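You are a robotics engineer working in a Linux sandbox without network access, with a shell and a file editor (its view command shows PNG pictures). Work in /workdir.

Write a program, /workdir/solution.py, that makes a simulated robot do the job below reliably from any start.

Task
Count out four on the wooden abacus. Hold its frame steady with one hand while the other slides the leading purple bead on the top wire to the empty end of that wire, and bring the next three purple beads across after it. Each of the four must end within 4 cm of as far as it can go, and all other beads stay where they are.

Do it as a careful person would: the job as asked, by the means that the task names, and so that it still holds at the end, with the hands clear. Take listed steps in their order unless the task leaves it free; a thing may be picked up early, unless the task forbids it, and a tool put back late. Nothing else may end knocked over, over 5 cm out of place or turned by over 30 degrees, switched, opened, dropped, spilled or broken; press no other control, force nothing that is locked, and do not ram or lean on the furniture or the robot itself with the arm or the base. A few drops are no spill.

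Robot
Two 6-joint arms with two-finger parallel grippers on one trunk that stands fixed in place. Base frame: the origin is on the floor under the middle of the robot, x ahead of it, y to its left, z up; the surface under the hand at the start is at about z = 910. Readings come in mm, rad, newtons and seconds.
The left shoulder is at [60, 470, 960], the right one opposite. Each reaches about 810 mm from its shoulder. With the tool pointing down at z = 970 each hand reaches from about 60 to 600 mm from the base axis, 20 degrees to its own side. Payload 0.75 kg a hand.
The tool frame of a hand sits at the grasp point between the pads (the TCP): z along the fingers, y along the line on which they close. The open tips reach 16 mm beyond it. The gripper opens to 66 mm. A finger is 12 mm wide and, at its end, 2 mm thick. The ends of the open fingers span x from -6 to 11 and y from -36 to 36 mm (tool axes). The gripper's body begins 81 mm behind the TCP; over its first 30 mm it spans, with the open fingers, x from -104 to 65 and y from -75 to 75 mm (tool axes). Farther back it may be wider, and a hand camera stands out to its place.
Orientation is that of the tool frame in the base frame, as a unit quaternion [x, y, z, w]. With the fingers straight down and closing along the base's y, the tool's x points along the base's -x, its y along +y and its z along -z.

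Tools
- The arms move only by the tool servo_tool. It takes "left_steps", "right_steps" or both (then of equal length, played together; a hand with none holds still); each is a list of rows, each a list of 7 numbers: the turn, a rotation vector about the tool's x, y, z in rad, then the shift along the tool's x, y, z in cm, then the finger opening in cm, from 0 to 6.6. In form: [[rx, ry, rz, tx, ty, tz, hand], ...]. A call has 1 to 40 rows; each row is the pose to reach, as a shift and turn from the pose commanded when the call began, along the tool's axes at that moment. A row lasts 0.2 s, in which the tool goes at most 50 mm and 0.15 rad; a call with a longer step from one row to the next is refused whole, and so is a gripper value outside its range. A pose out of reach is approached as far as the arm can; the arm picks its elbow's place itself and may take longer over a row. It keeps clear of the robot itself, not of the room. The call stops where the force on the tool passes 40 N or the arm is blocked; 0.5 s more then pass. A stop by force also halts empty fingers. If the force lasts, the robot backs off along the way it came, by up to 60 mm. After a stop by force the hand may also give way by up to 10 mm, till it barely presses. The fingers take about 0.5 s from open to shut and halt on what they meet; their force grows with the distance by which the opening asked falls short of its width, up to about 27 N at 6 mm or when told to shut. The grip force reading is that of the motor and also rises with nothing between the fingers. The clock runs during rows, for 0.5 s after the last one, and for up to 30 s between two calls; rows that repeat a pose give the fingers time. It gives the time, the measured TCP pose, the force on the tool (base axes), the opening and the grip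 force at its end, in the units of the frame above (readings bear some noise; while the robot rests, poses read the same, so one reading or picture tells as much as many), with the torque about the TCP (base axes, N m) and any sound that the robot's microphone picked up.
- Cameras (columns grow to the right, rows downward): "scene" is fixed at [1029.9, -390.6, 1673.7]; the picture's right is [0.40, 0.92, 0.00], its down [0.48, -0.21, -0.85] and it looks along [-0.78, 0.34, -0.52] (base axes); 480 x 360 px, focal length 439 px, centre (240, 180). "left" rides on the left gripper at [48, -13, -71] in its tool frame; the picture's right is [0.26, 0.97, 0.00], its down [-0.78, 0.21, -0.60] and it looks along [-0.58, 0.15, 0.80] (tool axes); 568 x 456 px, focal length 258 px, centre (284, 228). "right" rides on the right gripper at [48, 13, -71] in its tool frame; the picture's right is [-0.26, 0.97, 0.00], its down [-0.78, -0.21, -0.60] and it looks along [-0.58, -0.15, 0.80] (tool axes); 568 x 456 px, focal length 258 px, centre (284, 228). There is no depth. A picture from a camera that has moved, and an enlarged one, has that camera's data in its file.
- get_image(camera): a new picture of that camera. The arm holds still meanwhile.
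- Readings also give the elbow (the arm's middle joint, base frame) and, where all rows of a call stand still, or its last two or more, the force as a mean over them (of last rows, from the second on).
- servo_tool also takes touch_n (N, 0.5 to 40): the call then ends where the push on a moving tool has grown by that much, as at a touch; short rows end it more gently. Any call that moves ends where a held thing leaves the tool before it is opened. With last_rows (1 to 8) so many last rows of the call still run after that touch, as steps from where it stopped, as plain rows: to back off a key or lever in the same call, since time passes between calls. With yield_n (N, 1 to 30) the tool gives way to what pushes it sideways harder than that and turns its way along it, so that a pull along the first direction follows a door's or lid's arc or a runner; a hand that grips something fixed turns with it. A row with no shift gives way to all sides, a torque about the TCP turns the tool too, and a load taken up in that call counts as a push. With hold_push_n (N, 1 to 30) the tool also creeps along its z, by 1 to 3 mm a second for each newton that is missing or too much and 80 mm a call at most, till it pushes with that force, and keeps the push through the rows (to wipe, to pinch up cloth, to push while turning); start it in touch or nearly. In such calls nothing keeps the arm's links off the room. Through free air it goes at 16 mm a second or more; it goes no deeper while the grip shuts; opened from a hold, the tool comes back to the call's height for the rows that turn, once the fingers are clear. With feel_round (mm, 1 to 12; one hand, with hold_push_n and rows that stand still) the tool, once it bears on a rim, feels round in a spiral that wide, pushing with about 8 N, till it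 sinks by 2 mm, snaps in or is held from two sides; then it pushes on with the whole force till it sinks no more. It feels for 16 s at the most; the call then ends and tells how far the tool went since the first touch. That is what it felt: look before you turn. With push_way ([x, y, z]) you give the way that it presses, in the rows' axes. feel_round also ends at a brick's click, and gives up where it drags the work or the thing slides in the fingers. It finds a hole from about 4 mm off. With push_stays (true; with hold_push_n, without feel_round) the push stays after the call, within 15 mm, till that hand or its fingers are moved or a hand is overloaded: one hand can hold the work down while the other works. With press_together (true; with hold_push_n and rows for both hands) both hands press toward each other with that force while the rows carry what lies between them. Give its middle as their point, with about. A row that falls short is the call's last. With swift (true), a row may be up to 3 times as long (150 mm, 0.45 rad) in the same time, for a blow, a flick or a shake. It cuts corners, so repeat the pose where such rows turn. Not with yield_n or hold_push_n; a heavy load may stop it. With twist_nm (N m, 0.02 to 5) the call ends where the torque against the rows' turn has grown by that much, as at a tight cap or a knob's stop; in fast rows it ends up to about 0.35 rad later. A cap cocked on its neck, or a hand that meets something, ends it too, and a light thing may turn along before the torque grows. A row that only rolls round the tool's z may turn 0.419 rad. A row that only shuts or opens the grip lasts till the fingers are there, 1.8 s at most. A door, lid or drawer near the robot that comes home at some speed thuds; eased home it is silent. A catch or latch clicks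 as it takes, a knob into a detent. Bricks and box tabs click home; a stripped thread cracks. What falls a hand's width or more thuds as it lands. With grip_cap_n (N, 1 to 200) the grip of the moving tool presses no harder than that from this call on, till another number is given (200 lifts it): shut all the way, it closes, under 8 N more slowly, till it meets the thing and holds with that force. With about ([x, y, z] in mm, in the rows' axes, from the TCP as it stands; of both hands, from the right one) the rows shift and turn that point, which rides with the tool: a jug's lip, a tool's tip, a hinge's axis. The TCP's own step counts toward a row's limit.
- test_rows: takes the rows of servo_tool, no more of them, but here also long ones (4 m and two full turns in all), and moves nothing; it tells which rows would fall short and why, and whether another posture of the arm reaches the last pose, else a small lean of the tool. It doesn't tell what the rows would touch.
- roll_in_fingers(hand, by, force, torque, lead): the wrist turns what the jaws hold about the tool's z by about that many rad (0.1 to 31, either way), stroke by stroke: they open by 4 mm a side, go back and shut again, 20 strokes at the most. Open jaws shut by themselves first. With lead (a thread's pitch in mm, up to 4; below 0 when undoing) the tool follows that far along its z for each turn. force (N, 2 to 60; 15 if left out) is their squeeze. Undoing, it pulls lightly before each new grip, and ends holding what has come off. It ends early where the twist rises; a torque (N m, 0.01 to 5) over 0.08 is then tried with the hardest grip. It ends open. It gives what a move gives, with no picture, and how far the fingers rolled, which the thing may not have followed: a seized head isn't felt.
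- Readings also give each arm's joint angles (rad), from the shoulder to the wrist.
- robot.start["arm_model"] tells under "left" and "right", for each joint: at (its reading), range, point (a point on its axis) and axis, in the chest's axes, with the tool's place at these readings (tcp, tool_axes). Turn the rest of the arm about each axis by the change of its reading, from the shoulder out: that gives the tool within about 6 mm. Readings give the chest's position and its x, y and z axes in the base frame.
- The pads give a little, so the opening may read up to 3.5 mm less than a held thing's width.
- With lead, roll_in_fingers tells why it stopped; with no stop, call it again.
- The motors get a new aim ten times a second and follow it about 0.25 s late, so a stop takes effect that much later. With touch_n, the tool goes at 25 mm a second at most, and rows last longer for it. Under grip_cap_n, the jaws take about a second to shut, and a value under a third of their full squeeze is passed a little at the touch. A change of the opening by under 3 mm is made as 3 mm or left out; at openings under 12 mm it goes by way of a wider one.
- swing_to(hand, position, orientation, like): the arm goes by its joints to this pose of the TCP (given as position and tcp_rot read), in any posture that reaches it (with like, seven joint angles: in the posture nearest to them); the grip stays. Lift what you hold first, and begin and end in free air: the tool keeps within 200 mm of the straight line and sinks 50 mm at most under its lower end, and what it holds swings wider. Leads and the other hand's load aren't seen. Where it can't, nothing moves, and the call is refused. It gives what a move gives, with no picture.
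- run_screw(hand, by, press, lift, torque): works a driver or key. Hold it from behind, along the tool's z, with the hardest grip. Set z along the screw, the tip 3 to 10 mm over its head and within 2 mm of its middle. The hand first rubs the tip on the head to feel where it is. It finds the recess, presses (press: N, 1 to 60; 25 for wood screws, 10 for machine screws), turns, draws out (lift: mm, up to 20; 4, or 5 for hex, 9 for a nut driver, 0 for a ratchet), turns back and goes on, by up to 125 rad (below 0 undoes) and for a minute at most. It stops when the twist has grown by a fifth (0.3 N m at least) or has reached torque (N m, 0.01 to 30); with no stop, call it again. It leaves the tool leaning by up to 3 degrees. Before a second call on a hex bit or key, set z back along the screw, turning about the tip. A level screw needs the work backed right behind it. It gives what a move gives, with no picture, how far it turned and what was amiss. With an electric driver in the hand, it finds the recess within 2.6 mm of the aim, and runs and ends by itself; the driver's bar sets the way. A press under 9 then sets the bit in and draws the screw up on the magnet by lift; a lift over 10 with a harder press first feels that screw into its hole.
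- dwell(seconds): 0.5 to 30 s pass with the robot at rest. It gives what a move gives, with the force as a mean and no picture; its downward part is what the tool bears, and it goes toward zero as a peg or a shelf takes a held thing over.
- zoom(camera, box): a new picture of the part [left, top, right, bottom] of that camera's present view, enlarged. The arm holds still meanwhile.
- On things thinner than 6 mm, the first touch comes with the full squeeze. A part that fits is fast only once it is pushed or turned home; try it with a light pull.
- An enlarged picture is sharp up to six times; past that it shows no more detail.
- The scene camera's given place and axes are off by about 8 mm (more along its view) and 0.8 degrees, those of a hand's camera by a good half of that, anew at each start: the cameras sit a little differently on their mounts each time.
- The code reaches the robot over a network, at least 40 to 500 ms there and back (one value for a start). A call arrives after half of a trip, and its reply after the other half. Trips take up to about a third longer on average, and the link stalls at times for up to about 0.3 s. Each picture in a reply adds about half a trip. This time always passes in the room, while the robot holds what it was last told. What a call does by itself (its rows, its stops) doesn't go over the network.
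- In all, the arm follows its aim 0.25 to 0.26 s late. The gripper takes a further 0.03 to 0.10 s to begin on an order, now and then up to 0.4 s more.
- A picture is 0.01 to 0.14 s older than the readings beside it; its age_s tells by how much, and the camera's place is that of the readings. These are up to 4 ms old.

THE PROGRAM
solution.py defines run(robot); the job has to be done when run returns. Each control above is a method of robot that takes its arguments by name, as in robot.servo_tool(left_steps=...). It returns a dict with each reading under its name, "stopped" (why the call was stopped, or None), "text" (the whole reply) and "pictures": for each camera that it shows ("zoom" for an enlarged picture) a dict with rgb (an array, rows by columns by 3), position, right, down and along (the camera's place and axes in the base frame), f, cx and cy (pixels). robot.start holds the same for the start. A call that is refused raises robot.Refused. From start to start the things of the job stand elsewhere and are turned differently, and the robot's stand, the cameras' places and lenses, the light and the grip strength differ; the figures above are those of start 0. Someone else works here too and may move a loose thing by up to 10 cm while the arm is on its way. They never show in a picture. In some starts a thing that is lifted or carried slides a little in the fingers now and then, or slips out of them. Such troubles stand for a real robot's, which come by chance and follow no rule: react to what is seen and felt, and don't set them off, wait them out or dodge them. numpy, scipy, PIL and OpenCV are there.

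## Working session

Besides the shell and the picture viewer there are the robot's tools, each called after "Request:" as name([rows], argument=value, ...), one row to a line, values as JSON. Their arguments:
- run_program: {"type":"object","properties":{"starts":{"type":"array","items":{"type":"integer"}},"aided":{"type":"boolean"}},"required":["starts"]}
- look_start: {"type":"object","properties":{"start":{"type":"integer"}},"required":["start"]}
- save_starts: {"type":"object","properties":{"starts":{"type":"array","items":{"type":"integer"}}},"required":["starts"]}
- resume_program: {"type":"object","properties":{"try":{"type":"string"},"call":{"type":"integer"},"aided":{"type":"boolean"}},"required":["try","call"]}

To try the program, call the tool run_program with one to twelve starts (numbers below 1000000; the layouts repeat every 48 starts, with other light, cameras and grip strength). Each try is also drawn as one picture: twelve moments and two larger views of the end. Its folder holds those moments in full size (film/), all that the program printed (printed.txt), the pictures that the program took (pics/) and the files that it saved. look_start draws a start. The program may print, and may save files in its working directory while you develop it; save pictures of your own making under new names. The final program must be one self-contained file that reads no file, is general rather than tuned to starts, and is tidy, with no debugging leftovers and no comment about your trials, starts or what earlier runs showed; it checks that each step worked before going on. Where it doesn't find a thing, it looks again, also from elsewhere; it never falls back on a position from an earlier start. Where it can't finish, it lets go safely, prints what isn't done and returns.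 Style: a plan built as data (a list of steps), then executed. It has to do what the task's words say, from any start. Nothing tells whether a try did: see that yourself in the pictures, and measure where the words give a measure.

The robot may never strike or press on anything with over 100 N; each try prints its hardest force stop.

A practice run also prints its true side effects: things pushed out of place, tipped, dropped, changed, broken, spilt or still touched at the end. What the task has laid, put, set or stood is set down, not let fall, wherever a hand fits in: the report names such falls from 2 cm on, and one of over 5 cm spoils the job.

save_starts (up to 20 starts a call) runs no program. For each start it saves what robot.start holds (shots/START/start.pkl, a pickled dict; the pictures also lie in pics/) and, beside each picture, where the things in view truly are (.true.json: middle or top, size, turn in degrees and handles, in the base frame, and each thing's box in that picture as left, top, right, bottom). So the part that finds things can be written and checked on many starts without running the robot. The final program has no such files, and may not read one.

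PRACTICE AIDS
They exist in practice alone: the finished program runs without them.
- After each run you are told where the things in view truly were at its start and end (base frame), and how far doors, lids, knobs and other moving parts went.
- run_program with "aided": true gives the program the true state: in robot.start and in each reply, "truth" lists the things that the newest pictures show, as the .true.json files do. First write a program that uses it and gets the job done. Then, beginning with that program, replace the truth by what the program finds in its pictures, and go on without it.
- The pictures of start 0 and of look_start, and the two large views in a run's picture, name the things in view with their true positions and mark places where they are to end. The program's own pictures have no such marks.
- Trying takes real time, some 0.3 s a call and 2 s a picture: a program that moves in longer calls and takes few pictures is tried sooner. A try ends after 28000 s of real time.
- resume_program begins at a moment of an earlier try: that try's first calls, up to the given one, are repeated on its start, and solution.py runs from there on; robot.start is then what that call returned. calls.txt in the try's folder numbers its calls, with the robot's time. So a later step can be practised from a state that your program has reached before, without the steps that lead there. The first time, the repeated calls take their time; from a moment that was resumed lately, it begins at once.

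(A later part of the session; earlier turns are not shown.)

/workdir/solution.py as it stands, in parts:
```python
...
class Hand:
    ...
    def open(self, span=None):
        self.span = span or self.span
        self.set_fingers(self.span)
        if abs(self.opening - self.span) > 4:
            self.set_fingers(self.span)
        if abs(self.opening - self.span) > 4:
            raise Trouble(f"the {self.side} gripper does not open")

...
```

Request:
run_program(starts=[276,277,279,280,281,282,284,286,287,4803], aided=false)

```text
start 276: the program ran to its end; ended at 211 s after 80 calls; force stops 0; side effects: none; picture: runs/015_start276/film.png
truly, at the start (base frame, mm): abacus middle [464.0, 41.0, 1035.0], turned -83.0 degrees; purple bead ten middle [468.0, 8.0, 1139.0], slid to 0.0 (shut 0.0, open 116.0); purple bead nine middle [466.0, 28.0, 1139.0], slid to 0.0 (shut 0.0, open 116.0); purple bead eight middle [463.0, 48.0, 1139.0], slid to 0.0 (shut 0.0, open 116.0); purple bead seven middle [461.0, 69.0, 1139.0], slid to 0.0 (shut 0.0, open 116.0); purple bead one middle [446.0, 191.0, 1139.0], slid to 0.0 (shut 0.0, open 116.0); blue bead one middle [446.0, 191.0, 1094.0], slid to 0.0 (shut 0.0, open 116.0); green bead one middle [446.0, 191.0, 1049.0], slid to 0.0 (shut 0.0, open 116.0); purple bead two middle [448.0, 171.0, 1139.0], slid to 0.0 (shut 0.0, open 116.0); blue bead two middle [448.0, 171.0, 1094.0], slid to 0.0 (shut 0.0, open 116.0); yellow bead one middle [446.0, 191.0, 1004.0], slid to 0.0 (shut 0.0, open 116.0); green bead two middle [448.0, 171.0, 1049.0], slid to 0.0 (shut 0.0, open 116.0); purple bead three middle [451.0, 150.0, 1139.0], slid to 0.0 (shut 0.0, open 116.0); blue bead three middle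 [451.0, 150.0, 1094.0], slid to 0.0 (shut 0.0, open 116.0); yellow bead two middle [448.0, 171.0, 1004.0], slid to 0.0 (shut 0.0, open 116.0); green bead three middle [451.0, 150.0, 1049.0], slid to 0.0 (shut 0.0, open 116.0)
truly, at the end (base frame, mm): abacus middle [463.0, 41.0, 1035.0], turned -83.0 degrees; purple bead ten middle [480.0, -104.0, 1139.0], slid to 112.5 (shut 0.0, open 116.0); purple bead nine middle [478.0, -84.0, 1139.0], slid to 113.0 (shut 0.0, open 116.0); purple bead eight middle [476.0, -64.0, 1139.0], slid to 113.5 (shut 0.0, open 116.0); purple bead seven middle [473.0, -43.0, 1139.0], slid to 112.5 (shut 0.0, open 116.0); purple bead one middle [445.0, 191.0, 1139.0], slid to 0.0 (shut 0.0, open 116.0); blue bead one middle [445.0, 191.0, 1094.0], slid to 0.0 (shut 0.0, open 116.0); purple bead two middle [448.0, 171.0, 1139.0], slid to 0.0 (shut 0.0, open 116.0); blue bead two middle [448.0, 171.0, 1094.0], slid to 0.0 (shut 0.0, open 116.0); green bead one middle [445.0, 191.0, 1049.0], slid to 0.0 (shut 0.0, open 116.0); purple bead three middle [450.0, 150.0, 1139.0], slid to 0.0 (shut 0.0, open 116.0); blue bead ten middle [467.0, 8.0, 1094.0], slid to 0.0 (shut 0.0, open 116.0); blue bead three middle [450.0, 150.0, 1094.0], slid to 0.0 (shut 0.0, open 116.0); green bead two middle [448.0, 171.0, 1049.0], slid to 0.0 (shut 0.0, open 116.0); purple bead four middle [453.0, 130.0, 1139.0], slid to 0.0 (shut 0.0, open 116.0); blue bead nine middle [465.0, 28.0, 1094.0], slid to 0.0 (shut 0.0, open 116.0)
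truly, parts that move: purple bead ten slides from 0 (shut) to 116 (open) mm: 0 at the start, 0 to 112.5 on the way, 112.5 at the end; purple bead nine slides from 0 (shut) to 116 (open) mm: 0 at the start, 0 to 113 on the way, 113 at the end; purple bead eight slides from 0 (shut) to 116 (open) mm: 0 at the start, 0 to 113.5 on the way, 113.5 at the end; purple bead seven slides from 0 (shut) to 116 (open) mm: 0 at the start, 0 to 112.5 on the way, 112.5 at the end; purple bead one slides from 0 (shut) to 116 (open) mm: 0 at the start, 0 to 0 on the way, 0 at the end; blue bead one slides from 0 (shut) to 116 (open) mm: 0 at the start, 0 to 0 on the way, 0 at the end; green bead one slides from 0 (shut) to 116 (open) mm: 0 at the start, 0 to 0 on the way, 0 at the end; purple bead two slides from 0 (shut) to 116 (open) mm: 0 at the start, 0 to 0 on the way, 0 at the end
Done: four purple beads are at the empty end.

start 277: the program ran to its end; ended at 218 s after 89 calls; force stops 0; side effects: none; picture: runs/015_start277/film.png
truly, at the start (base frame, mm): abacus middle [501.0, -9.0, 1035.0], turned 68.0 degrees; purple bead ten middle [514.0, 22.0, 1139.0], slid to 0.0 (shut 0.0, open 116.0); purple bead nine middle [506.0, 3.0, 1139.0], slid to 0.0 (shut 0.0, open 116.0); purple bead eight middle [498.0, -16.0, 1139.0], slid to 0.0 (shut 0.0, open 116.0); purple bead seven middle [490.0, -35.0, 1139.0], slid to 0.0 (shut 0.0, open 116.0); purple bead one middle [443.0, -149.0, 1139.0], slid to 0.0 (shut 0.0, open 116.0); blue bead one middle [443.0, -149.0, 1094.0], slid to 0.0 (shut 0.0, open 116.0); green bead one middle [443.0, -149.0, 1049.0], slid to 0.0 (shut 0.0, open 116.0); purple bead two middle [451.0, -130.0, 1139.0], slid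 to 0.0 (shut 0.0, open 116.0); blue bead two middle [451.0, -130.0, 1094.0], slid to 0.0 (shut 0.0, open 116.0); yellow bead one middle [443.0, -149.0, 1004.0], slid to 0.0 (shut 0.0, open 116.0); green bead two middle [451.0, -130.0, 1049.0], slid to 0.0 (shut 0.0, open 116.0); purple bead three middle [459.0, -111.0, 1139.0], slid to 0.0 (shut 0.0, open 116.0); blue bead three middle [459.0, -111.0, 1094.0], slid to 0.0 (shut 0.0, open 116.0); yellow bead two middle [451.0, -130.0, 1004.0], slid to 0.0 (shut 0.0, open 116.0); red bead one middle [443.0, -149.0, 959.0], slid to 0.0 (shut 0.0, open 116.0)
truly, at the end (base frame, mm): abacus middle [501.0, -9.0, 1035.0], turned 68.0 degrees; purple bead ten middle [555.0, 126.0, 1139.0], slid to 112.2 (shut 0.0, open 116.0); purple bead nine middle [547.0, 108.0, 1139.0], slid to 112.5 (shut 0.0, open 116.0); purple bead eight middle [539.0, 88.0, 1139.0], slid to 111.5 (shut 0.0, open 116.0); purple bead seven middle [532.0, 69.0, 1139.0], slid to 111.7 (shut 0.0, open 116.0); purple bead one middle [444.0, -149.0, 1139.0], slid to 0.0 (shut 0.0, open 116.0); blue bead one middle [444.0, -149.0, 1094.0], slid to 0.0 (shut 0.0, open 116.0); green bead one middle [444.0, -149.0, 1049.0], slid to 0.0 (shut 0.0, open 116.0); purple bead two middle [452.0, -130.0, 1139.0], slid to 0.0 (shut 0.0, open 116.0); blue bead two middle [452.0, -130.0, 1094.0], slid to 0.0 (shut 0.0, open 116.0); blue bead ten middle [513.0, 22.0, 1094.0], slid to 0.0 (shut 0.0, open 116.0); green bead two middle [452.0, -130.0, 1049.0], slid to 0.0 (shut 0.0, open 116.0); blue bead nine middle [505.0, 3.0, 1094.0], slid to 0.0 (shut 0.0, open 116.0); yellow bead one middle [444.0, -149.0, 1004.0], slid to 0.0 (shut 0.0, open 116.0); purple bead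 three middle [459.0, -111.0, 1139.0], slid to 0.0 (shut 0.0, open 116.0); blue bead three middle [459.0, -111.0, 1094.0], slid to 0.0 (shut 0.0, open 116.0)
truly, parts that move: purple bead ten slides from 0 (shut) to 116 (open) mm: 0 at the start, 0 to 112.2 on the way, 112.2 at the end; purple bead nine slides from 0 (shut) to 116 (open) mm: 0 at the start, 0 to 112.5 on the way, 112.5 at the end; purple bead eight slides from 0 (shut) to 116 (open) mm: 0 at the start, 0 to 111.6 on the way, 111.5 at the end; purple bead seven slides from 0 (shut) to 116 (open) mm: 0 at the start, 0 to 111.7 on the way, 111.7 at the end; purple bead one slides from 0 (shut) to 116 (open) mm: 0 at the start, 0 to 0 on the way, 0 at the end; blue bead one slides from 0 (shut) to 116 (open) mm: 0 at the start, 0 to 0 on the way, 0 at the end; green bead one slides from 0 (shut) to 116 (open) mm: 0 at the start, 0 to 0 on the way, 0 at the end; purple bead two slides from 0 (shut) to 116 (open) mm: 0 at the start, 0 to 0 on the way, 0 at the end
Done: four purple beads are at the empty end.

start 279: the program ran to its end; ended at 222 s after 80 calls; force stops 0; side effects: none; picture: runs/015_start279/film.png
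truly, at the start (base frame, mm): abacus middle [388.0, 20.0, 1035.0], turned 94.0 degrees; purple bead ten middle [386.0, 53.0, 1139.0], slid to 0.0 (shut 0.0, open 116.0); purple bead nine middle [387.0, 33.0, 1139.0], slid to 0.0 (shut 0.0, open 116.0); purple bead eight middle [388.0, 13.0, 1139.0], slid to 0.0 (shut 0.0, open 116.0); purple bead seven middle [390.0, -8.0, 1139.0], slid to 0.0 (shut 0.0, open 116.0); purple bead one middle [397.0, -131.0, 1139.0], slid to 0.0 (shut 0.0, open 116.0); blue bead one middle [397.0, -131.0, 1094.0], slid to 0.0 (shut 0.0, open 116.0); green bead one middle [397.0, -131.0, 1049.0], slid to 0.0 (shut 0.0, open 116.0); purple bead two middle [396.0, -110.0, 1139.0], slid to 0.0 (shut 0.0, open 116.0); blue bead two middle [396.0, -110.0, 1094.0], slid to 0.0 (shut 0.0, open 116.0); yellow bead one middle [397.0, -131.0, 1004.0], slid to 0.0 (shut 0.0, open 116.0); green bead two middle [396.0, -110.0, 1049.0], slid to 0.0 (shut 0.0, open 116.0); purple bead three middle [395.0, -90.0, 1139.0], slid to 0.0 (shut 0.0, open 116.0); blue bead three middle [395.0, -90.0, 1094.0], slid to 0.0 (shut 0.0, open 116.0); yellow bead two middle [396.0, -110.0, 1004.0], slid to 0.0 (shut 0.0, open 116.0); red bead one middle [397.0, -131.0, 959.0], slid to 0.0 (shut 0.0, open 116.0)
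truly, at the end (base frame, mm): abacus middle [387.0, 20.0, 1035.0], turned 94.0 degrees; purple bead ten middle [378.0, 165.0, 1139.0], slid to 111.9 (shut 0.0, open 116.0); purple bead nine middle [379.0, 144.0, 1139.0], slid to 111.3 (shut 0.0, open 116.0); purple bead eight middle [380.0, 124.0, 1139.0], slid to 111.8 (shut 0.0, open 116.0); purple bead seven middle [382.0, 103.0, 1139.0], slid to 111.4 (shut 0.0, open 116.0); purple bead one middle [397.0, -131.0, 1139.0], slid to 0.0 (shut 0.0, open 116.0); blue bead one middle [397.0, -131.0, 1094.0], slid to 0.0 (shut 0.0, open 116.0); purple bead two middle [396.0, -111.0, 1139.0], slid to 0.0 (shut 0.0, open 116.0); blue bead two middle [396.0, -111.0, 1094.0], slid to 0.0 (shut 0.0, open 116.0); green bead one middle [397.0, -131.0, 1049.0], slid to 0.0 (shut 0.0, open 116.0); purple bead three middle [394.0, -90.0, 1139.0], slid to 0.0 (shut 0.0, open 116.0); blue bead three middle [394.0, -90.0, 1094.0], slid to 0.0 (shut 0.0, open 116.0); green bead two middle [396.0, -111.0, 1049.0], slid to 0.0 (shut 0.0, open 116.0); blue bead ten middle [385.0, 53.0, 1094.0], slid to 0.0 (shut 0.0, open 116.0); purple bead four middle [393.0, -70.0, 1139.0], slid to 0.0 (shut 0.0, open 116.0); yellow bead one middle [397.0, -131.0, 1004.0], slid to 0.0 (shut 0.0, open 116.0)
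truly, parts that move: purple bead ten slides from 0 (shut) to 116 (open) mm: 0 at the start, 0 to 111.9 on the way, 111.9 at the end; purple bead nine slides from 0 (shut) to 116 (open) mm: 0 at the start, 0 to 111.3 on the way, 111.3 at the end; purple bead eight slides from 0 (shut) to 116 (open) mm: 0 at the start, 0 to 111.8 on the way, 111.8 at the end; purple bead seven slides from 0 (shut) to 116 (open) mm: 0 at the start, 0 to 111.6 on the way, 111.4 at the end; purple bead one slides from 0 (shut) to 116 (open) mm: 0 at the start, 0 to 0 on the way, 0 at the end; blue bead one slides from 0 (shut) to 116 (open) mm: 0 at the start, 0 to 0 on the way, 0 at the end; green bead one slides from 0 (shut) to 116 (open) mm: 0 at the start, 0 to 0 on the way, 0 at the end; purple bead two slides from 0 (shut) to 116 (open) mm: 0 at the start, 0 to 0 on the way, 0 at the end
Done: four purple beads are at the empty end.

start 280: the program ran to its end; ended at 230 s after 78 calls; force stops 0; side effects: none; picture: runs/015_start280/film.png
truly, at the start (base frame, mm): abacus middle [462.0, -42.0, 1035.0], turned 78.0 degrees; purple bead ten middle [469.0, -9.0, 1139.0], slid to 0.0 (shut 0.0, open 116.0); purple bead nine middle [465.0, -29.0, 1139.0], slid to 0.0 (shut 0.0, open 116.0); purple bead eight middle [460.0, -49.0, 1139.0], slid to 0.0 (shut 0.0, open 116.0); purple bead seven middle [456.0, -69.0, 1139.0], slid to 0.0 (shut 0.0, open 116.0); purple bead one middle [430.0, -190.0, 1139.0], slid to 0.0 (shut 0.0, open 116.0); blue bead one middle [430.0, -190.0, 1094.0], slid to 0.0 (shut 0.0, open 116.0); green bead one middle [430.0, -190.0, 1049.0], slid to 0.0 (shut 0.0, open 116.0); purple bead two middle [434.0, -170.0, 1139.0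], slid to 0.0 (shut 0.0, open 116.0); blue bead two middle [434.0, -170.0, 1094.0], slid to 0.0 (shut 0.0, open 116.0); yellow bead one middle [430.0, -190.0, 1004.0], slid to 0.0 (shut 0.0, open 116.0); green bead two middle [434.0, -170.0, 1049.0], slid to 0.0 (shut 0.0, open 116.0); purple bead three middle [439.0, -149.0, 1139.0], slid to 0.0 (shut 0.0, open 116.0); blue bead three middle [439.0, -149.0, 1094.0], slid to 0.0 (shut 0.0, open 116.0); yellow bead two middle [434.0, -170.0, 1004.0], slid to 0.0 (shut 0.0, open 116.0); green bead three middle [439.0, -149.0, 1049.0], slid to 0.0 (shut 0.0, open 116.0)
truly, at the end (base frame, mm): abacus middle [463.0, -43.0, 1035.0], turned 78.0 degrees; purple bead ten middle [493.0, 95.0, 1139.0], slid to 107.7 (shut 0.0, open 116.0); purple bead nine middle [489.0, 76.0, 1139.0], slid to 108.2 (shut 0.0, open 116.0); purple bead eight middle [484.0, 54.0, 1139.0], slid to 106.5 (shut 0.0, open 116.0); purple bead seven middle [480.0, 34.0, 1139.0], slid to 106.7 (shut 0.0, open 116.0); purple bead one middle [431.0, -190.0, 1139.0], slid to 0.0 (shut 0.0, open 116.0); blue bead one middle [431.0, -190.0, 1094.0], slid to 0.0 (shut 0.0, open 116.0); purple bead two middle [435.0, -170.0, 1139.0], slid to 0.0 (shut 0.0, open 116.0); blue bead ten middle [470.0, -10.0, 1094.0], slid to 0.0 (shut 0.0, open 116.0); blue bead two middle [435.0, -170.0, 1094.0], slid to 0.0 (shut 0.0, open 116.0); green bead one middle [431.0, -190.0, 1049.0], slid to 0.0 (shut 0.0, open 116.0); purple bead three middle [440.0, -150.0, 1139.0], slid to 0.0 (shut 0.0, open 116.0); blue bead nine middle [466.0, -30.0, 1094.0], slid to 0.0 (shut 0.0, open 116.0); green bead ten middle [470.0, -10.0, 1049.0], slid to 0.0 (shut 0.0, open 116.0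); blue bead three middle [440.0, -150.0, 1094.0], slid to 0.0 (shut 0.0, open 116.0); green bead two middle [435.0, -170.0, 1049.0], slid to 0.0 (shut 0.0, open 116.0)
truly, parts that move: purple bead ten slides from 0 (shut) to 116 (open) mm: 0 at the start, 0 to 107.7 on the way, 107.7 at the end; purple bead nine slides from 0 (shut) to 116 (open) mm: 0 at the start, 0 to 108.2 on the way, 108.2 at the end; purple bead eight slides from 0 (shut) to 116 (open) mm: 0 at the start, 0 to 106.5 on the way, 106.5 at the end; purple bead seven slides from 0 (shut) to 116 (open) mm: 0 at the start, 0 to 106.8 on the way, 106.7 at the end; purple bead one slides from 0 (shut) to 116 (open) mm: 0 at the start, 0 to 0 on the way, 0 at the end; blue bead one slides from 0 (shut) to 116 (open) mm: 0 at the start, 0 to 0 on the way, 0 at the end; green bead one slides from 0 (shut) to 116 (open) mm: 0 at the start, 0 to 0 on the way, 0 at the end; purple bead two slides from 0 (shut) to 116 (open) mm: 0 at the start, 0 to 0 on the way, 0 at the end
Done: four purple beads are at the empty end.

start 281: the program ran to its end; ended at 226 s after 74 calls; force stops 0; side effects: none; picture: runs/015_start281/film.png
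truly, at the start (base frame, mm): abacus middle [475.0, -44.0, 1035.0], turned 76.0 degrees; purple bead ten middle [483.0, -12.0, 1139.0], slid to 0.0 (shut 0.0, open 116.0); purple bead nine middle [478.0, -31.0, 1139.0], slid to 0.0 (shut 0.0, open 116.0); purple bead eight middle [473.0, -51.0, 1139.0], slid to 0.0 (shut 0.0, open 116.0); purple bead seven middle [468.0, -71.0, 1139.0], slid to 0.0 (shut 0.0, open 116.0); purple bead one middle [437.0, -190.0, 1139.0], slid to 0.0 (shut 0.0, open 116.0); blue bead one middle [437.0, -190.0, 1094.0], slid to 0.0 (shut 0.0, open 116.0); green bead one middle [437.0, -190.0, 1049.0], slid to 0.0 (shut 0.0, open 116.0); purple bead two middle [443.0, -170.0, 1139.0], slid to 0.0 (shut 0.0, open 116.0); blue bead two middle [443.0, -170.0, 1094.0], slid to 0.0 (shut 0.0, open 116.0); yellow bead one middle [437.0, -190.0, 1004.0], slid to 0.0 (shut 0.0, open 116.0); green bead two middle [443.0, -170.0, 1049.0], slid to 0.0 (shut 0.0, open 116.0); purple bead three middle [448.0, -151.0, 1139.0], slid to 0.0 (shut 0.0, open 116.0); blue bead three middle [448.0, -151.0, 1094.0], slid to 0.0 (shut 0.0, open 116.0); yellow bead two middle [443.0, -170.0, 1004.0], slid to 0.0 (shut 0.0, open 116.0); green bead three middle [448.0, -151.0, 1049.0], slid to 0.0 (shut 0.0, open 116.0)
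truly, at the end (base frame, mm): abacus middle [473.0, -43.0, 1035.0], turned 76.0 degrees; purple bead ten middle [508.0, 101.0, 1139.0], slid to 114.5 (shut 0.0, open 116.0); purple bead nine middle [504.0, 82.0, 1139.0], slid to 115.0 (shut 0.0, open 116.0); purple bead eight middle [499.0, 62.0, 1139.0], slid to 115.5 (shut 0.0, open 116.0); purple bead seven middle [494.0, 43.0, 1139.0], slid to 116.0 (shut 0.0, open 116.0); purple bead one middle [437.0, -189.0, 1139.0], slid to 0.0 (shut 0.0, open 116.0); blue bead one middle [437.0, -189.0, 1094.0], slid to 0.0 (shut 0.0, open 116.0); purple bead two middle [442.0, -170.0, 1139.0], slid to 0.0 (shut 0.0, open 116.0); blue bead two middle [442.0, -170.0, 1094.0], slid to 0.0 (shut 0.0, open 116.0); green bead one middle [437.0, -189.0, 1049.0], slid to 0.0 (shut 0.0, open 116.0); blue bead ten middle [481.0, -10.0, 1094.0], slid to 0.0 (shut 0.0, open 116.0); purple bead three middle [447.0, -150.0, 1139.0], slid to 0.0 (shut 0.0, open 116.0); blue bead three middle [447.0, -150.0, 1094.0], slid to 0.0 (shut 0.0, open 116.0); green bead two middle [442.0, -170.0, 1049.0], slid to 0.0 (shut 0.0, open 116.0); blue bead nine middle [476.0, -30.0, 1094.0], slid to 0.0 (shut 0.0, open 116.0); green bead ten middle [481.0, -10.0, 1049.0], slid to 0.0 (shut 0.0, open 116.0)
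truly, parts that move: purple bead ten slides from 0 (shut) to 116 (open) mm: 0 at the start, 0 to 114.5 on the way, 114.5 at the end; purple bead nine slides from 0 (shut) to 116 (open) mm: 0 at the start, 0 to 115 on the way, 115 at the end; purple bead eight slides from 0 (shut) to 116 (open) mm: 0 at the start, 0 to 115.5 on the way, 115.5 at the end; purple bead seven slides from 0 (shut) to 116 (open) mm: 0 at the start, 0 to 116 on the way, 116 at the end; purple bead one slides from 0 (shut) to 116 (open) mm: 0 at the start, 0 to 0 on the way, 0 at the end; blue bead one slides from 0 (shut) to 116 (open) mm: 0 at the start, 0 to 0 on the way, 0 at the end; green bead one slides from 0 (shut) to 116 (open) mm: 0 at the start, 0 to 0 on the way, 0 at the end; purple bead two slides from 0 (shut) to 116 (open) mm: 0 at the start, 0 to 0 on the way, 0 at the end
Done: four purple beads are at the empty end.

start 282: the program ran to its end; ended at 208 s after 84 calls; force stops 0; side effects: none; picture: runs/015_start282/film.png
truly, at the start (base frame, mm): abacus middle [392.0, -21.0, 1035.0], turned -95.0 degrees; purple bead ten middle [389.0, -54.0, 1139.0], slid to 0.0 (shut 0.0, open 116.0); purple bead nine middle [391.0, -34.0, 1139.0], slid to 0.0 (shut 0.0, open 116.0); purple bead eight middle [393.0, -14.0, 1139.0], slid to 0.0 (shut 0.0, open 116.0); purple bead seven middle [394.0, 7.0, 1139.0], slid to 0.0 (shut 0.0, open 116.0); purple bead one middle [404.0, 130.0, 1139.0], slid to 0.0 (shut 0.0, open 116.0); blue bead one middle [404.0, 130.0, 1094.0], slid to 0.0 (shut 0.0, open 116.0); green bead one middle [404.0, 130.0, 1049.0], slid to 0.0 (shut 0.0, open 116.0); purple bead two middle [402.0, 109.0, 1139.0], slid to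 0.0 (shut 0.0, open 116.0); blue bead two middle [402.0, 109.0, 1094.0], slid to 0.0 (shut 0.0, open 116.0); yellow bead one middle [404.0, 130.0, 1004.0], slid to 0.0 (shut 0.0, open 116.0); green bead two middle [402.0, 109.0, 1049.0], slid to 0.0 (shut 0.0, open 116.0); purple bead three middle [401.0, 89.0, 1139.0], slid to 0.0 (shut 0.0, open 116.0); blue bead three middle [401.0, 89.0, 1094.0], slid to 0.0 (shut 0.0, open 116.0); yellow bead two middle [402.0, 109.0, 1004.0], slid to 0.0 (shut 0.0, open 116.0); red bead one middle [404.0, 130.0, 959.0], slid to 0.0 (shut 0.0, open 116.0)
truly, at the end (base frame, mm): abacus middle [391.0, -21.0, 1035.0], turned -95.0 degrees; purple bead ten middle [379.0, -165.0, 1139.0], slid to 110.5 (shut 0.0, open 116.0); purple bead nine middle [381.0, -145.0, 1139.0], slid to 110.9 (shut 0.0, open 116.0); purple bead eight middle [382.0, -125.0, 1139.0], slid to 111.4 (shut 0.0, open 116.0); purple bead seven middle [384.0, -105.0, 1139.0], slid to 111.9 (shut 0.0, open 116.0); purple bead one middle [404.0, 129.0, 1139.0], slid to 0.0 (shut 0.0, open 116.0); blue bead one middle [404.0, 129.0, 1094.0], slid to 0.0 (shut 0.0, open 116.0); purple bead two middle [402.0, 109.0, 1139.0], slid to 0.0 (shut 0.0, open 116.0); blue bead two middle [402.0, 109.0, 1094.0], slid to 0.0 (shut 0.0, open 116.0); green bead one middle [404.0, 129.0, 1049.0], slid to 0.0 (shut 0.0, open 116.0); purple bead three middle [400.0, 89.0, 1139.0], slid to 0.0 (shut 0.0, open 116.0); blue bead three middle [400.0, 89.0, 1094.0], slid to 0.0 (shut 0.0, open 116.0); green bead two middle [402.0, 109.0, 1049.0], slid to 0.0 (shut 0.0, open 116.0); blue bead ten middle [388.0, -54.0, 1094.0], slid to 0.0 (shut 0.0, open 116.0); purple bead four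 middle [399.0, 68.0, 1139.0], slid to 0.0 (shut 0.0, open 116.0); yellow bead one middle [404.0, 129.0, 1004.0], slid to 0.0 (shut 0.0, open 116.0)
truly, parts that move: purple bead ten slides from 0 (shut) to 116 (open) mm: 0 at the start, 0 to 110.5 on the way, 110.5 at the end; purple bead nine slides from 0 (shut) to 116 (open) mm: 0 at the start, 0 to 110.9 on the way, 110.9 at the end; purple bead eight slides from 0 (shut) to 116 (open) mm: 0 at the start, 0 to 111.4 on the way, 111.4 at the end; purple bead seven slides from 0 (shut) to 116 (open) mm: 0 at the start, 0 to 111.9 on the way, 111.9 at the end; purple bead one slides from 0 (shut) to 116 (open) mm: 0 at the start, 0 to 0 on the way, 0 at the end; blue bead one slides from 0 (shut) to 116 (open) mm: 0 at the start, 0 to 0 on the way, 0 at the end; green bead one slides from 0 (shut) to 116 (open) mm: 0 at the start, 0 to 0 on the way, 0 at the end; purple bead two slides from 0 (shut) to 116 (open) mm: 0 at the start, 0 to 0 on the way, 0 at the end
Done: four purple beads are at the empty end.

start 284: the program ran to its end; ended at 219 s after 90 calls; force stops 0; side effects: none; picture: runs/015_start284/film.png
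truly, at the start (base frame, mm): abacus middle [431.0, 128.0, 1035.0], turned -88.0 degrees; purple bead ten middle [432.0, 95.0, 1139.0], slid to 0.0 (shut 0.0, open 116.0); purple bead nine middle [431.0, 115.0, 1139.0], slid to 0.0 (shut 0.0, open 116.0); purple bead eight middle [431.0, 135.0, 1139.0], slid to 0.0 (shut 0.0, open 116.0); purple bead seven middle [430.0, 156.0, 1139.0], slid to 0.0 (shut 0.0, open 116.0); purple bead one middle [426.0, 279.0, 1139.0], slid to 0.0 (shut 0.0, open 116.0); blue bead one middle [426.0, 279.0, 1094.0], slid to 0.0 (shut 0.0, open 116.0); purple bead two middle [427.0, 258.0, 1139.0], slid to 0.0 (shut 0.0, open 116.0); green bead one middle [426.0, 279.0, 1049.0], slid to 0.0 (shut 0.0, open 116.0); blue bead two middle [427.0, 258.0, 1094.0], slid to 0.0 (shut 0.0, open 116.0); purple bead three middle [428.0, 238.0, 1139.0], slid to 0.0 (shut 0.0, open 116.0); green bead two middle [427.0, 258.0, 1049.0], slid to 0.0 (shut 0.0, open 116.0); blue bead three middle [428.0, 238.0, 1094.0], slid to 0.0 (shut 0.0, open 116.0); yellow bead one middle [426.0, 279.0, 1004.0], slid to 0.0 (shut 0.0, open 116.0); purple bead four middle [428.0, 217.0, 1139.0], slid to 0.0 (shut 0.0, open 116.0); green bead three middle [428.0, 238.0, 1049.0], slid to 0.0 (shut 0.0, open 116.0)
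truly, at the end (base frame, mm): abacus middle [431.0, 128.0, 1035.0], turned -88.0 degrees; purple bead ten middle [436.0, -17.0, 1139.0], slid to 111.6 (shut 0.0, open 116.0); purple bead nine middle [435.0, 3.0, 1139.0], slid to 112.1 (shut 0.0, open 116.0); purple bead eight middle [435.0, 23.0, 1139.0], slid to 112.6 (shut 0.0, open 116.0); purple bead seven middle [434.0, 45.0, 1139.0], slid to 111.2 (shut 0.0, open 116.0); purple bead five middle [429.0, 197.0, 1139.0], slid to 0.0 (shut 0.0, open 116.0); purple bead four middle [429.0, 217.0, 1139.0], slid to 0.0 (shut 0.0, open 116.0); purple bead six middle [430.0, 176.0, 1139.0], slid to 0.0 (shut 0.0, open 116.0); purple bead three middle [428.0, 238.0, 1139.0], slid to 0.0 (shut 0.0, open 116.0); purple bead two middle [427.0, 258.0, 1139.0], slid to 0.0 (shut 0.0, open 116.0); purple bead one middle [427.0, 279.0, 1139.0], slid to 0.0 (shut 0.0, open 116.0); blue bead five middle [429.0, 197.0, 1094.0], slid to 0.0 (shut 0.0, open 116.0); blue bead four middle [429.0, 217.0, 1094.0], slid to 0.0 (shut 0.0, open 116.0); blue bead six middle [430.0, 176.0, 1094.0], slid to 0.0 (shut 0.0, open 116.0); blue bead three middle [428.0, 238.0, 1094.0], slid to 0.0 (shut 0.0, open 116.0); blue bead seven middle [431.0, 156.0, 1094.0], slid to 0.0 (shut 0.0, open 116.0)
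truly, parts that move: purple bead ten slides from 0 (shut) to 116 (open) mm: 0 at the start, 0 to 111.6 on the way, 111.6 at the end; purple bead nine slides from 0 (shut) to 116 (open) mm: 0 at the start, 0 to 112.1 on the way, 112.1 at the end; purple bead eight slides from 0 (shut) to 116 (open) mm: 0 at the start, 0 to 112.6 on the way, 112.6 at the end; purple bead seven slides from 0 (shut) to 116 (open) mm: 0 at the start, 0 to 111.2 on the way, 111.2 at the end; purple bead one slides from 0 (shut) to 116 (open) mm: 0 at the start, 0 to 0 on the way, 0 at the end; blue bead one slides from 0 (shut) to 116 (open) mm: 0 at the start, 0 to 0 on the way, 0 at the end; purple bead two slides from 0 (shut) to 116 (open) mm: 0 at the start, 0 to 0 on the way, 0 at the end; green bead one slides from 0 (shut) to 116 (open) mm: 0 at the start, 0 to 0 on the way, 0 at the end
Done: four purple beads are at the empty end.

start 286: the program ran to its end; ended at 226 s after 82 calls; force stops 0; side effects: none; picture: runs/015_start286/film.png
truly, at the start (base frame, mm): abacus middle [462.0, -65.0, 1035.0], turned 77.0 degrees; purple bead ten middle [469.0, -32.0, 1139.0], slid to 0.0 (shut 0.0, open 116.0); purple bead nine middle [465.0, -52.0, 1139.0], slid to 0.0 (shut 0.0, open 116.0); purple bead eight middle [460.0, -72.0, 1139.0], slid to 0.0 (shut 0.0, open 116.0); purple bead seven middle [456.0, -92.0, 1139.0], slid to 0.0 (shut 0.0, open 116.0); purple bead one middle [429.0, -212.0, 1139.0], slid to 0.0 (shut 0.0, open 116.0); blue bead one middle [429.0, -212.0, 1094.0], slid to 0.0 (shut 0.0, open 116.0); green bead one middle [429.0, -212.0, 1049.0], slid to 0.0 (shut 0.0, open 116.0); purple bead two middle [433.0, -192.0, 1139.0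], slid to 0.0 (shut 0.0, open 116.0); blue bead two middle [433.0, -192.0, 1094.0], slid to 0.0 (shut 0.0, open 116.0); green bead two middle [433.0, -192.0, 1049.0], slid to 0.0 (shut 0.0, open 116.0); yellow bead one middle [429.0, -212.0, 1004.0], slid to 0.0 (shut 0.0, open 116.0); purple bead three middle [438.0, -172.0, 1139.0], slid to 0.0 (shut 0.0, open 116.0); blue bead three middle [438.0, -172.0, 1094.0], slid to 0.0 (shut 0.0, open 116.0); yellow bead two middle [433.0, -192.0, 1004.0], slid to 0.0 (shut 0.0, open 116.0); green bead three middle [438.0, -172.0, 1049.0], slid to 0.0 (shut 0.0, open 116.0)
truly, at the end (base frame, mm): abacus middle [462.0, -65.0, 1035.0], turned 77.0 degrees; purple bead ten middle [494.0, 77.0, 1139.0], slid to 111.8 (shut 0.0, open 116.0); purple bead nine middle [490.0, 57.0, 1139.0], slid to 112.3 (shut 0.0, open 116.0); purple bead eight middle [485.0, 38.0, 1139.0], slid to 112.8 (shut 0.0, open 116.0); purple bead seven middle [479.0, 13.0, 1139.0], slid to 107.7 (shut 0.0, open 116.0); purple bead one middle [428.0, -212.0, 1139.0], slid to 0.0 (shut 0.0, open 116.0); blue bead one middle [428.0, -212.0, 1094.0], slid to 0.0 (shut 0.0, open 116.0); purple bead two middle [433.0, -192.0, 1139.0], slid to 0.0 (shut 0.0, open 116.0); blue bead two middle [433.0, -192.0, 1094.0], slid to 0.0 (shut 0.0, open 116.0); green bead one middle [428.0, -212.0, 1049.0], slid to 0.0 (shut 0.0, open 116.0); purple bead three middle [437.0, -172.0, 1139.0], slid to 0.0 (shut 0.0, open 116.0); blue bead ten middle [469.0, -32.0, 1094.0], slid to 0.0 (shut 0.0, open 116.0); blue bead three middle [437.0, -172.0, 1094.0], slid to 0.0 (shut 0.0, open 116.0); green bead two middle [433.0, -192.0, 1049.0], slid to 0.0 (shut 0.0, open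 116.0); blue bead nine middle [465.0, -52.0, 1094.0], slid to 0.0 (shut 0.0, open 116.0); green bead ten middle [469.0, -32.0, 1049.0], slid to 0.0 (shut 0.0, open 116.0)
truly, parts that move: purple bead ten slides from 0 (shut) to 116 (open) mm: 0 at the start, 0 to 111.8 on the way, 111.8 at the end; purple bead nine slides from 0 (shut) to 116 (open) mm: 0 at the start, 0 to 112.3 on the way, 112.3 at the end; purple bead eight slides from 0 (shut) to 116 (open) mm: 0 at the start, 0 to 112.8 on the way, 112.8 at the end; purple bead seven slides from 0 (shut) to 116 (open) mm: 0 at the start, 0 to 107.7 on the way, 107.7 at the end; purple bead one slides from 0 (shut) to 116 (open) mm: 0 at the start, 0 to 0 on the way, 0 at the end; blue bead one slides from 0 (shut) to 116 (open) mm: 0 at the start, 0 to 0 on the way, 0 at the end; green bead one slides from 0 (shut) to 116 (open) mm: 0 at the start, 0 to 0 on the way, 0 at the end; purple bead two slides from 0 (shut) to 116 (open) mm: 0 at the start, 0 to 0 on the way, 0 at the end
Done: four purple beads are at the empty end.

start 287: the program ran to its end; ended at 208 s after 80 calls; force stops 0; side effects: none; picture: runs/015_start287/film.png
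truly, at the start (base frame, mm): abacus middle [440.0, -63.0, 1035.0], turned 92.0 degrees; purple bead ten middle [439.0, -30.0, 1139.0], slid to 0.0 (shut 0.0, open 116.0); purple bead nine middle [439.0, -50.0, 1139.0], slid to 0.0 (shut 0.0, open 116.0); purple bead eight middle [440.0, -70.0, 1139.0], slid to 0.0 (shut 0.0, open 116.0); purple bead seven middle [441.0, -91.0, 1139.0], slid to 0.0 (shut 0.0, open 116.0); purple bead one middle [446.0, -214.0, 1139.0], slid to 0.0 (shut 0.0, open 116.0); blue bead one middle [446.0, -214.0, 1094.0], slid to 0.0 (shut 0.0, open 116.0); purple bead two middle [445.0, -193.0, 1139.0], slid to 0.0 (shut 0.0, open 116.0); green bead one middle [446.0, -214.0, 1049.0], slid to 0.0 (shut 0.0, open 116.0); blue bead two middle [445.0, -193.0, 1094.0], slid to 0.0 (shut 0.0, open 116.0); purple bead three middle [445.0, -173.0, 1139.0], slid to 0.0 (shut 0.0, open 116.0); green bead two middle [445.0, -193.0, 1049.0], slid to 0.0 (shut 0.0, open 116.0); yellow bead one middle [446.0, -214.0, 1004.0], slid to 0.0 (shut 0.0, open 116.0); blue bead three middle [445.0, -173.0, 1094.0], slid to 0.0 (shut 0.0, open 116.0); green bead three middle [445.0, -173.0, 1049.0], slid to 0.0 (shut 0.0, open 116.0); purple bead four middle [444.0, -152.0, 1139.0], slid to 0.0 (shut 0.0, open 116.0)
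truly, at the end (base frame, mm): abacus middle [437.0, -63.0, 1035.0], turned 93.0 degrees; purple bead ten middle [430.0, 85.0, 1139.0], slid to 114.6 (shut 0.0, open 116.0); purple bead nine middle [431.0, 65.0, 1139.0], slid to 115.1 (shut 0.0, open 116.0); purple bead eight middle [432.0, 45.0, 1139.0], slid to 115.6 (shut 0.0, open 116.0); purple bead seven middle [433.0, 22.0, 1139.0], slid to 112.8 (shut 0.0, open 116.0); purple bead one middle [445.0, -214.0, 1139.0], slid to 0.0 (shut 0.0, open 116.0); blue bead one middle [445.0, -214.0, 1094.0], slid to 0.0 (shut 0.0, open 116.0); purple bead two middle [444.0, -193.0, 1139.0], slid to 0.0 (shut 0.0, open 116.0); blue bead two middle [444.0, -193.0, 1094.0], slid to 0.0 (shut 0.0, open 116.0); green bead one middle [445.0, -214.0, 1049.0], slid to 0.0 (shut 0.0, open 116.0); purple bead three middle [443.0, -173.0, 1139.0], slid to 0.0 (shut 0.0, open 116.0); blue bead three middle [443.0, -173.0, 1094.0], slid to 0.0 (shut 0.0, open 116.0); green bead two middle [444.0, -193.0, 1049.0], slid to 0.0 (shut 0.0, open 116.0); blue bead ten middle [436.0, -29.0, 1094.0], slid to 0.0 (shut 0.0, open 116.0); purple bead four middle [442.0, -152.0, 1139.0], slid to 0.0 (shut 0.0, open 116.0); yellow bead one middle [445.0, -214.0, 1004.0], slid to 0.0 (shut 0.0, open 116.0)
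truly, parts that move: purple bead ten slides from 0 (shut) to 116 (open) mm: 0 at the start, 0 to 114.6 on the way, 114.6 at the end; purple bead nine slides from 0 (shut) to 116 (open) mm: 0 at the start, 0 to 115.1 on the way, 115.1 at the end; purple bead eight slides from 0 (shut) to 116 (open) mm: 0 at the start, 0 to 115.6 on the way, 115.6 at the end; purple bead seven slides from 0 (shut) to 116 (open) mm: 0 at the start, 0 to 112.8 on the way, 112.8 at the end; purple bead one slides from 0 (shut) to 116 (open) mm: 0 at the start, 0 to 0 on the way, 0 at the end; blue bead one slides from 0 (shut) to 116 (open) mm: 0 at the start, 0 to 0 on the way, 0 at the end; purple bead two slides from 0 (shut) to 116 (open) mm: 0 at the start, 0 to 0 on the way, 0 at the end; green bead one slides from 0 (shut) to 116 (open) mm: 0 at the start, 0 to 0 on the way, 0 at the end
Done: four purple beads are at the empty end.

start 4803: the program ran to its end; ended at 211 s after 79 calls; force stops 0; side effects: none; picture: runs/015_start4803/film.png
truly, at the start (base frame, mm): abacus middle [440.0, 71.0, 1035.0], turned -90.0 degrees; purple bead ten middle [440.0, 38.0, 1139.0], slid to 0.0 (shut 0.0, open 116.0); purple bead nine middle [440.0, 58.0, 1139.0], slid to 0.0 (shut 0.0, open 116.0); purple bead eight middle [440.0, 79.0, 1139.0], slid to 0.0 (shut 0.0, open 116.0); purple bead seven middle [440.0, 99.0, 1139.0], slid to 0.0 (shut 0.0, open 116.0); purple bead one middle [440.0, 222.0, 1139.0], slid to 0.0 (shut 0.0, open 116.0); blue bead one middle [440.0, 222.0, 1094.0], slid to 0.0 (shut 0.0, open 116.0); purple bead two middle [440.0, 202.0, 1139.0], slid to 0.0 (shut 0.0, open 116.0); green bead one middle [440.0, 222.0, 1049.0],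 slid to 0.0 (shut 0.0, open 116.0); blue bead two middle [440.0, 202.0, 1094.0], slid to 0.0 (shut 0.0, open 116.0); purple bead three middle [440.0, 181.0, 1139.0], slid to 0.0 (shut 0.0, open 116.0); green bead two middle [440.0, 202.0, 1049.0], slid to 0.0 (shut 0.0, open 116.0); yellow bead one middle [440.0, 222.0, 1004.0], slid to 0.0 (shut 0.0, open 116.0); blue bead three middle [440.0, 181.0, 1094.0], slid to 0.0 (shut 0.0, open 116.0); green bead three middle [440.0, 181.0, 1049.0], slid to 0.0 (shut 0.0, open 116.0); yellow bead two middle [440.0, 202.0, 1004.0], slid to 0.0 (shut 0.0, open 116.0)
truly, at the end (base frame, mm): abacus middle [441.0, 71.0, 1035.0], turned -90.0 degrees; purple bead ten middle [440.0, -72.0, 1139.0], slid to 109.9 (shut 0.0, open 116.0); purple bead nine middle [440.0, -52.0, 1139.0], slid to 110.2 (shut 0.0, open 116.0); purple bead eight middle [440.0, -32.0, 1139.0], slid to 110.7 (shut 0.0, open 116.0); purple bead seven middle [440.0, -12.0, 1139.0], slid to 111.0 (shut 0.0, open 116.0); purple bead one middle [441.0, 222.0, 1139.0], slid to 0.0 (shut 0.0, open 116.0); blue bead one middle [441.0, 222.0, 1094.0], slid to 0.0 (shut 0.0, open 116.0); purple bead two middle [441.0, 201.0, 1139.0], slid to 0.0 (shut 0.0, open 116.0); blue bead two middle [441.0, 201.0, 1094.0], slid to 0.0 (shut 0.0, open 116.0); green bead one middle [441.0, 222.0, 1049.0], slid to 0.0 (shut 0.0, open 116.0); purple bead three middle [441.0, 181.0, 1139.0], slid to 0.0 (shut 0.0, open 116.0); blue bead three middle [441.0, 181.0, 1094.0], slid to 0.0 (shut 0.0, open 116.0); green bead two middle [441.0, 201.0, 1049.0], slid to 0.0 (shut 0.0, open 116.0); purple bead four middle [441.0, 160.0, 1139.0], slid to 0.0 (shut 0.0, open 116.0);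 blue bead ten middle [441.0, 37.0, 1094.0], slid to 0.0 (shut 0.0, open 116.0); yellow bead one middle [441.0, 222.0, 1004.0], slid to 0.0 (shut 0.0, open 116.0)
truly, parts that move: purple bead ten slides from 0 (shut) to 116 (open) mm: 0 at the start, 0 to 109.9 on the way, 109.9 at the end; purple bead nine slides from 0 (shut) to 116 (open) mm: 0 at the start, 0 to 110.2 on the way, 110.2 at the end; purple bead eight slides from 0 (shut) to 116 (open) mm: 0 at the start, 0 to 110.7 on the way, 110.7 at the end; purple bead seven slides from 0 (shut) to 116 (open) mm: 0 at the start, 0 to 111 on the way, 111 at the end; purple bead one slides from 0 (shut) to 116 (open) mm: 0 at the start, 0 to 0 on the way, 0 at the end; blue bead one slides from 0 (shut) to 116 (open) mm: 0 at the start, 0 to 0 on the way, 0 at the end; purple bead two slides from 0 (shut) to 116 (open) mm: 0 at the start, 0 to 0 on the way, 0 at the end; green bead one slides from 0 (shut) to 116 (open) mm: 0 at the start, 0 to 0 on the way, 0 at the end
Done: four purple beads are at the empty end.
```

```bash
cd /workdir; python - <<'EOF'
import glob
from PIL import Image, ImageDraw
ds=sorted(glob.glob('runs/014_*')+glob.glob('runs/015_*'))
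W,H=380,260
sheet=Image.new('RGB',(5*W,4*H))
for i,d in enumerate(ds):
    im=Image.open(sorted(glob.glob(d+'/pics/*_zoom.png'))[-1]).convert('RGB'); im.thumbnail((W-4,H-4))
    ImageDraw.Draw(im).text((3,3),d[9:],fill=(255,255,0)); sheet.paste(im,((i%5)*W,(i//5)*H))
sheet.save('/tmp/a.png'); print(len(ds))
EOF
cmp solution.py runs/015_start4803/solution.py && echo same; wc -l solution.py; awk 'length>100' solution.py | wc -l; grep -n '^import\|^from' solution.py; grep -n 'pickle\|truth\|[^._]trace(\|[^.f] open(\|start [0-9]\|TODO' solution.py; grep -n '#' solution.py | cut -c1-130; sed -n '/^PLAN/,$p' solution.py; cat runs/01[45]_*/printed.txt | sort | uniq -c
```

```text
20
same
958 solution.py
0
2:from copy import copy
3:from itertools import permutations, product
5:import cv2
6:import numpy as np
7:from scipy.ndimage import grey_closing
8:from scipy.spatial.distance import cdist
9:from scipy.spatial.transform import Rotation as Rot
11:# Units are mm and rad. The abacus frame has its origin on the counter under the middle of the
12:# frame, u along the wires toward their empty end, v across them and z up.
15:WIRE_Z = np.array([229.0, 184.0, 139.0, 94.0, 49.0])    # purple, blue, green, yellow, red
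17:HOME = -151.0 + PITCH * np.arange(10)                   # bead middles, packed at the full end
20:BEAD_RADIUS, BEAD_HALF = 12.9, 10.0                     # a bead taken as an ellipsoid
21:STRETCH = np.array([BEAD_RADIUS / BEAD_HALF, 1, 1])     # makes a ball of it
28:TIP = np.array([4.2, 0.0, 16.0])                        # middle of the fingertips, tool frame
29:# Lowest and highest hue and saturation of the five rows and of the wood.
84:# ---------------------------------------------------------------- finding the abacus in a picture
285:    # The cost of an arrangement is the evidence left in its gaps plus the surprise at each bead.
332:# ---------------------------------------------------------------- the arms and the room they need
430:BEAD_DEPTH, POST_DEPTH = 6.0, 5.0       # how far the fingertips pass the middle of what they grip
431:HOVER, STAND_OFF = 45.0, 110.0          # distances back from a grip
540:# ---------------------------------------------------------------- moving a hand and looking with it
542:# How far the command leads each soft joint when that has turned backward and forward.
544:QUICK, STEADY, GENTLE = 35.0, 12.0, 4.5                 # mm a row
618:        # Once there, the lead that only overcame friction is taken back.
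734:# ---------------------------------------------------------------- the job
736:ACROSS = HOME + TRAVEL - 5              # where beads are let go: just short of their stop
737:TOLERANCE = 10.0                        # a bead this near its place is left alone
738:LEAD = 1.5                              # beads are gripped a little toward the empty end
PLAN = [
    ("find the abacus", Job.find_abacus),
    ("share out the work between the hands", Job.share_out),
    ("take hold of the frame", Job.hold_frame),
    ("bring the other hand up to the top wire", Job.ready_slider),
    ("slide the leading purple bead across", Job.bring, 9, ACROSS[9]),
    ("slide the second purple bead across", Job.bring, 8, ACROSS[8]),
    ("slide the third purple bead across", Job.bring, 7, ACROSS[7]),
    ("slide the fourth purple bead across", Job.bring, 6, ACROSS[6]),
    ("see that the other purple beads are at the full end", Job.bring, 5, HOME[5] + 1),
    ("take the sliding hand away", Job.stand_back),
    ("let go of the frame", Job.let_go),
    ("check the result", Job.check_result),
]


def run(robot):
    job = Job(robot)
    for attempt in range(ATTEMPTS):
        job.attempt = attempt
        for number, (name, step, *arguments) in enumerate(PLAN):
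            try:
                step(job, *arguments)
            except (Trouble, robot.Refused) as trouble:
                print(f"Could not {name}: {trouble}.")
                job.back_out()
                break
        else:
            print("Done: four purple beads are at the empty end.")
            return
    print("Not done: " + "; ".join(name for name, *_ in PLAN[number:]) + ".")
     20 Done: four purple beads are at the empty end.
```

View /tmp/a.png

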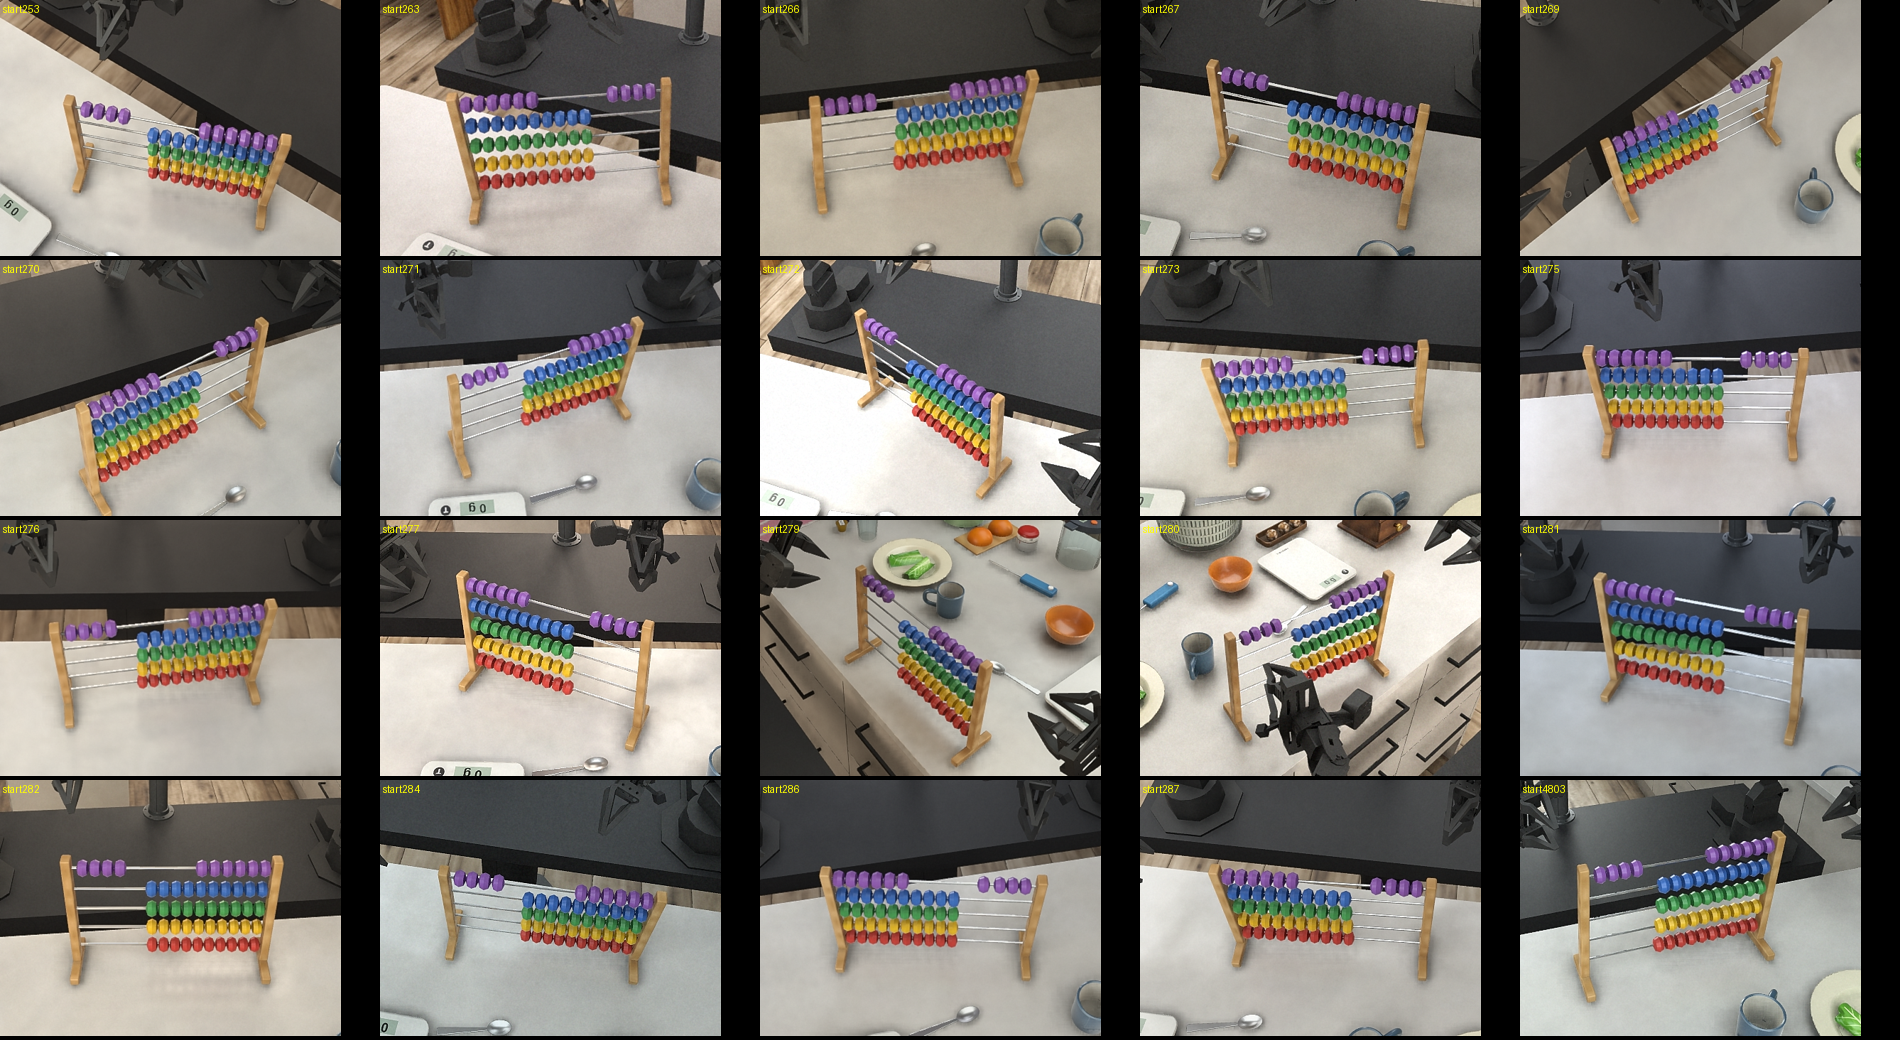

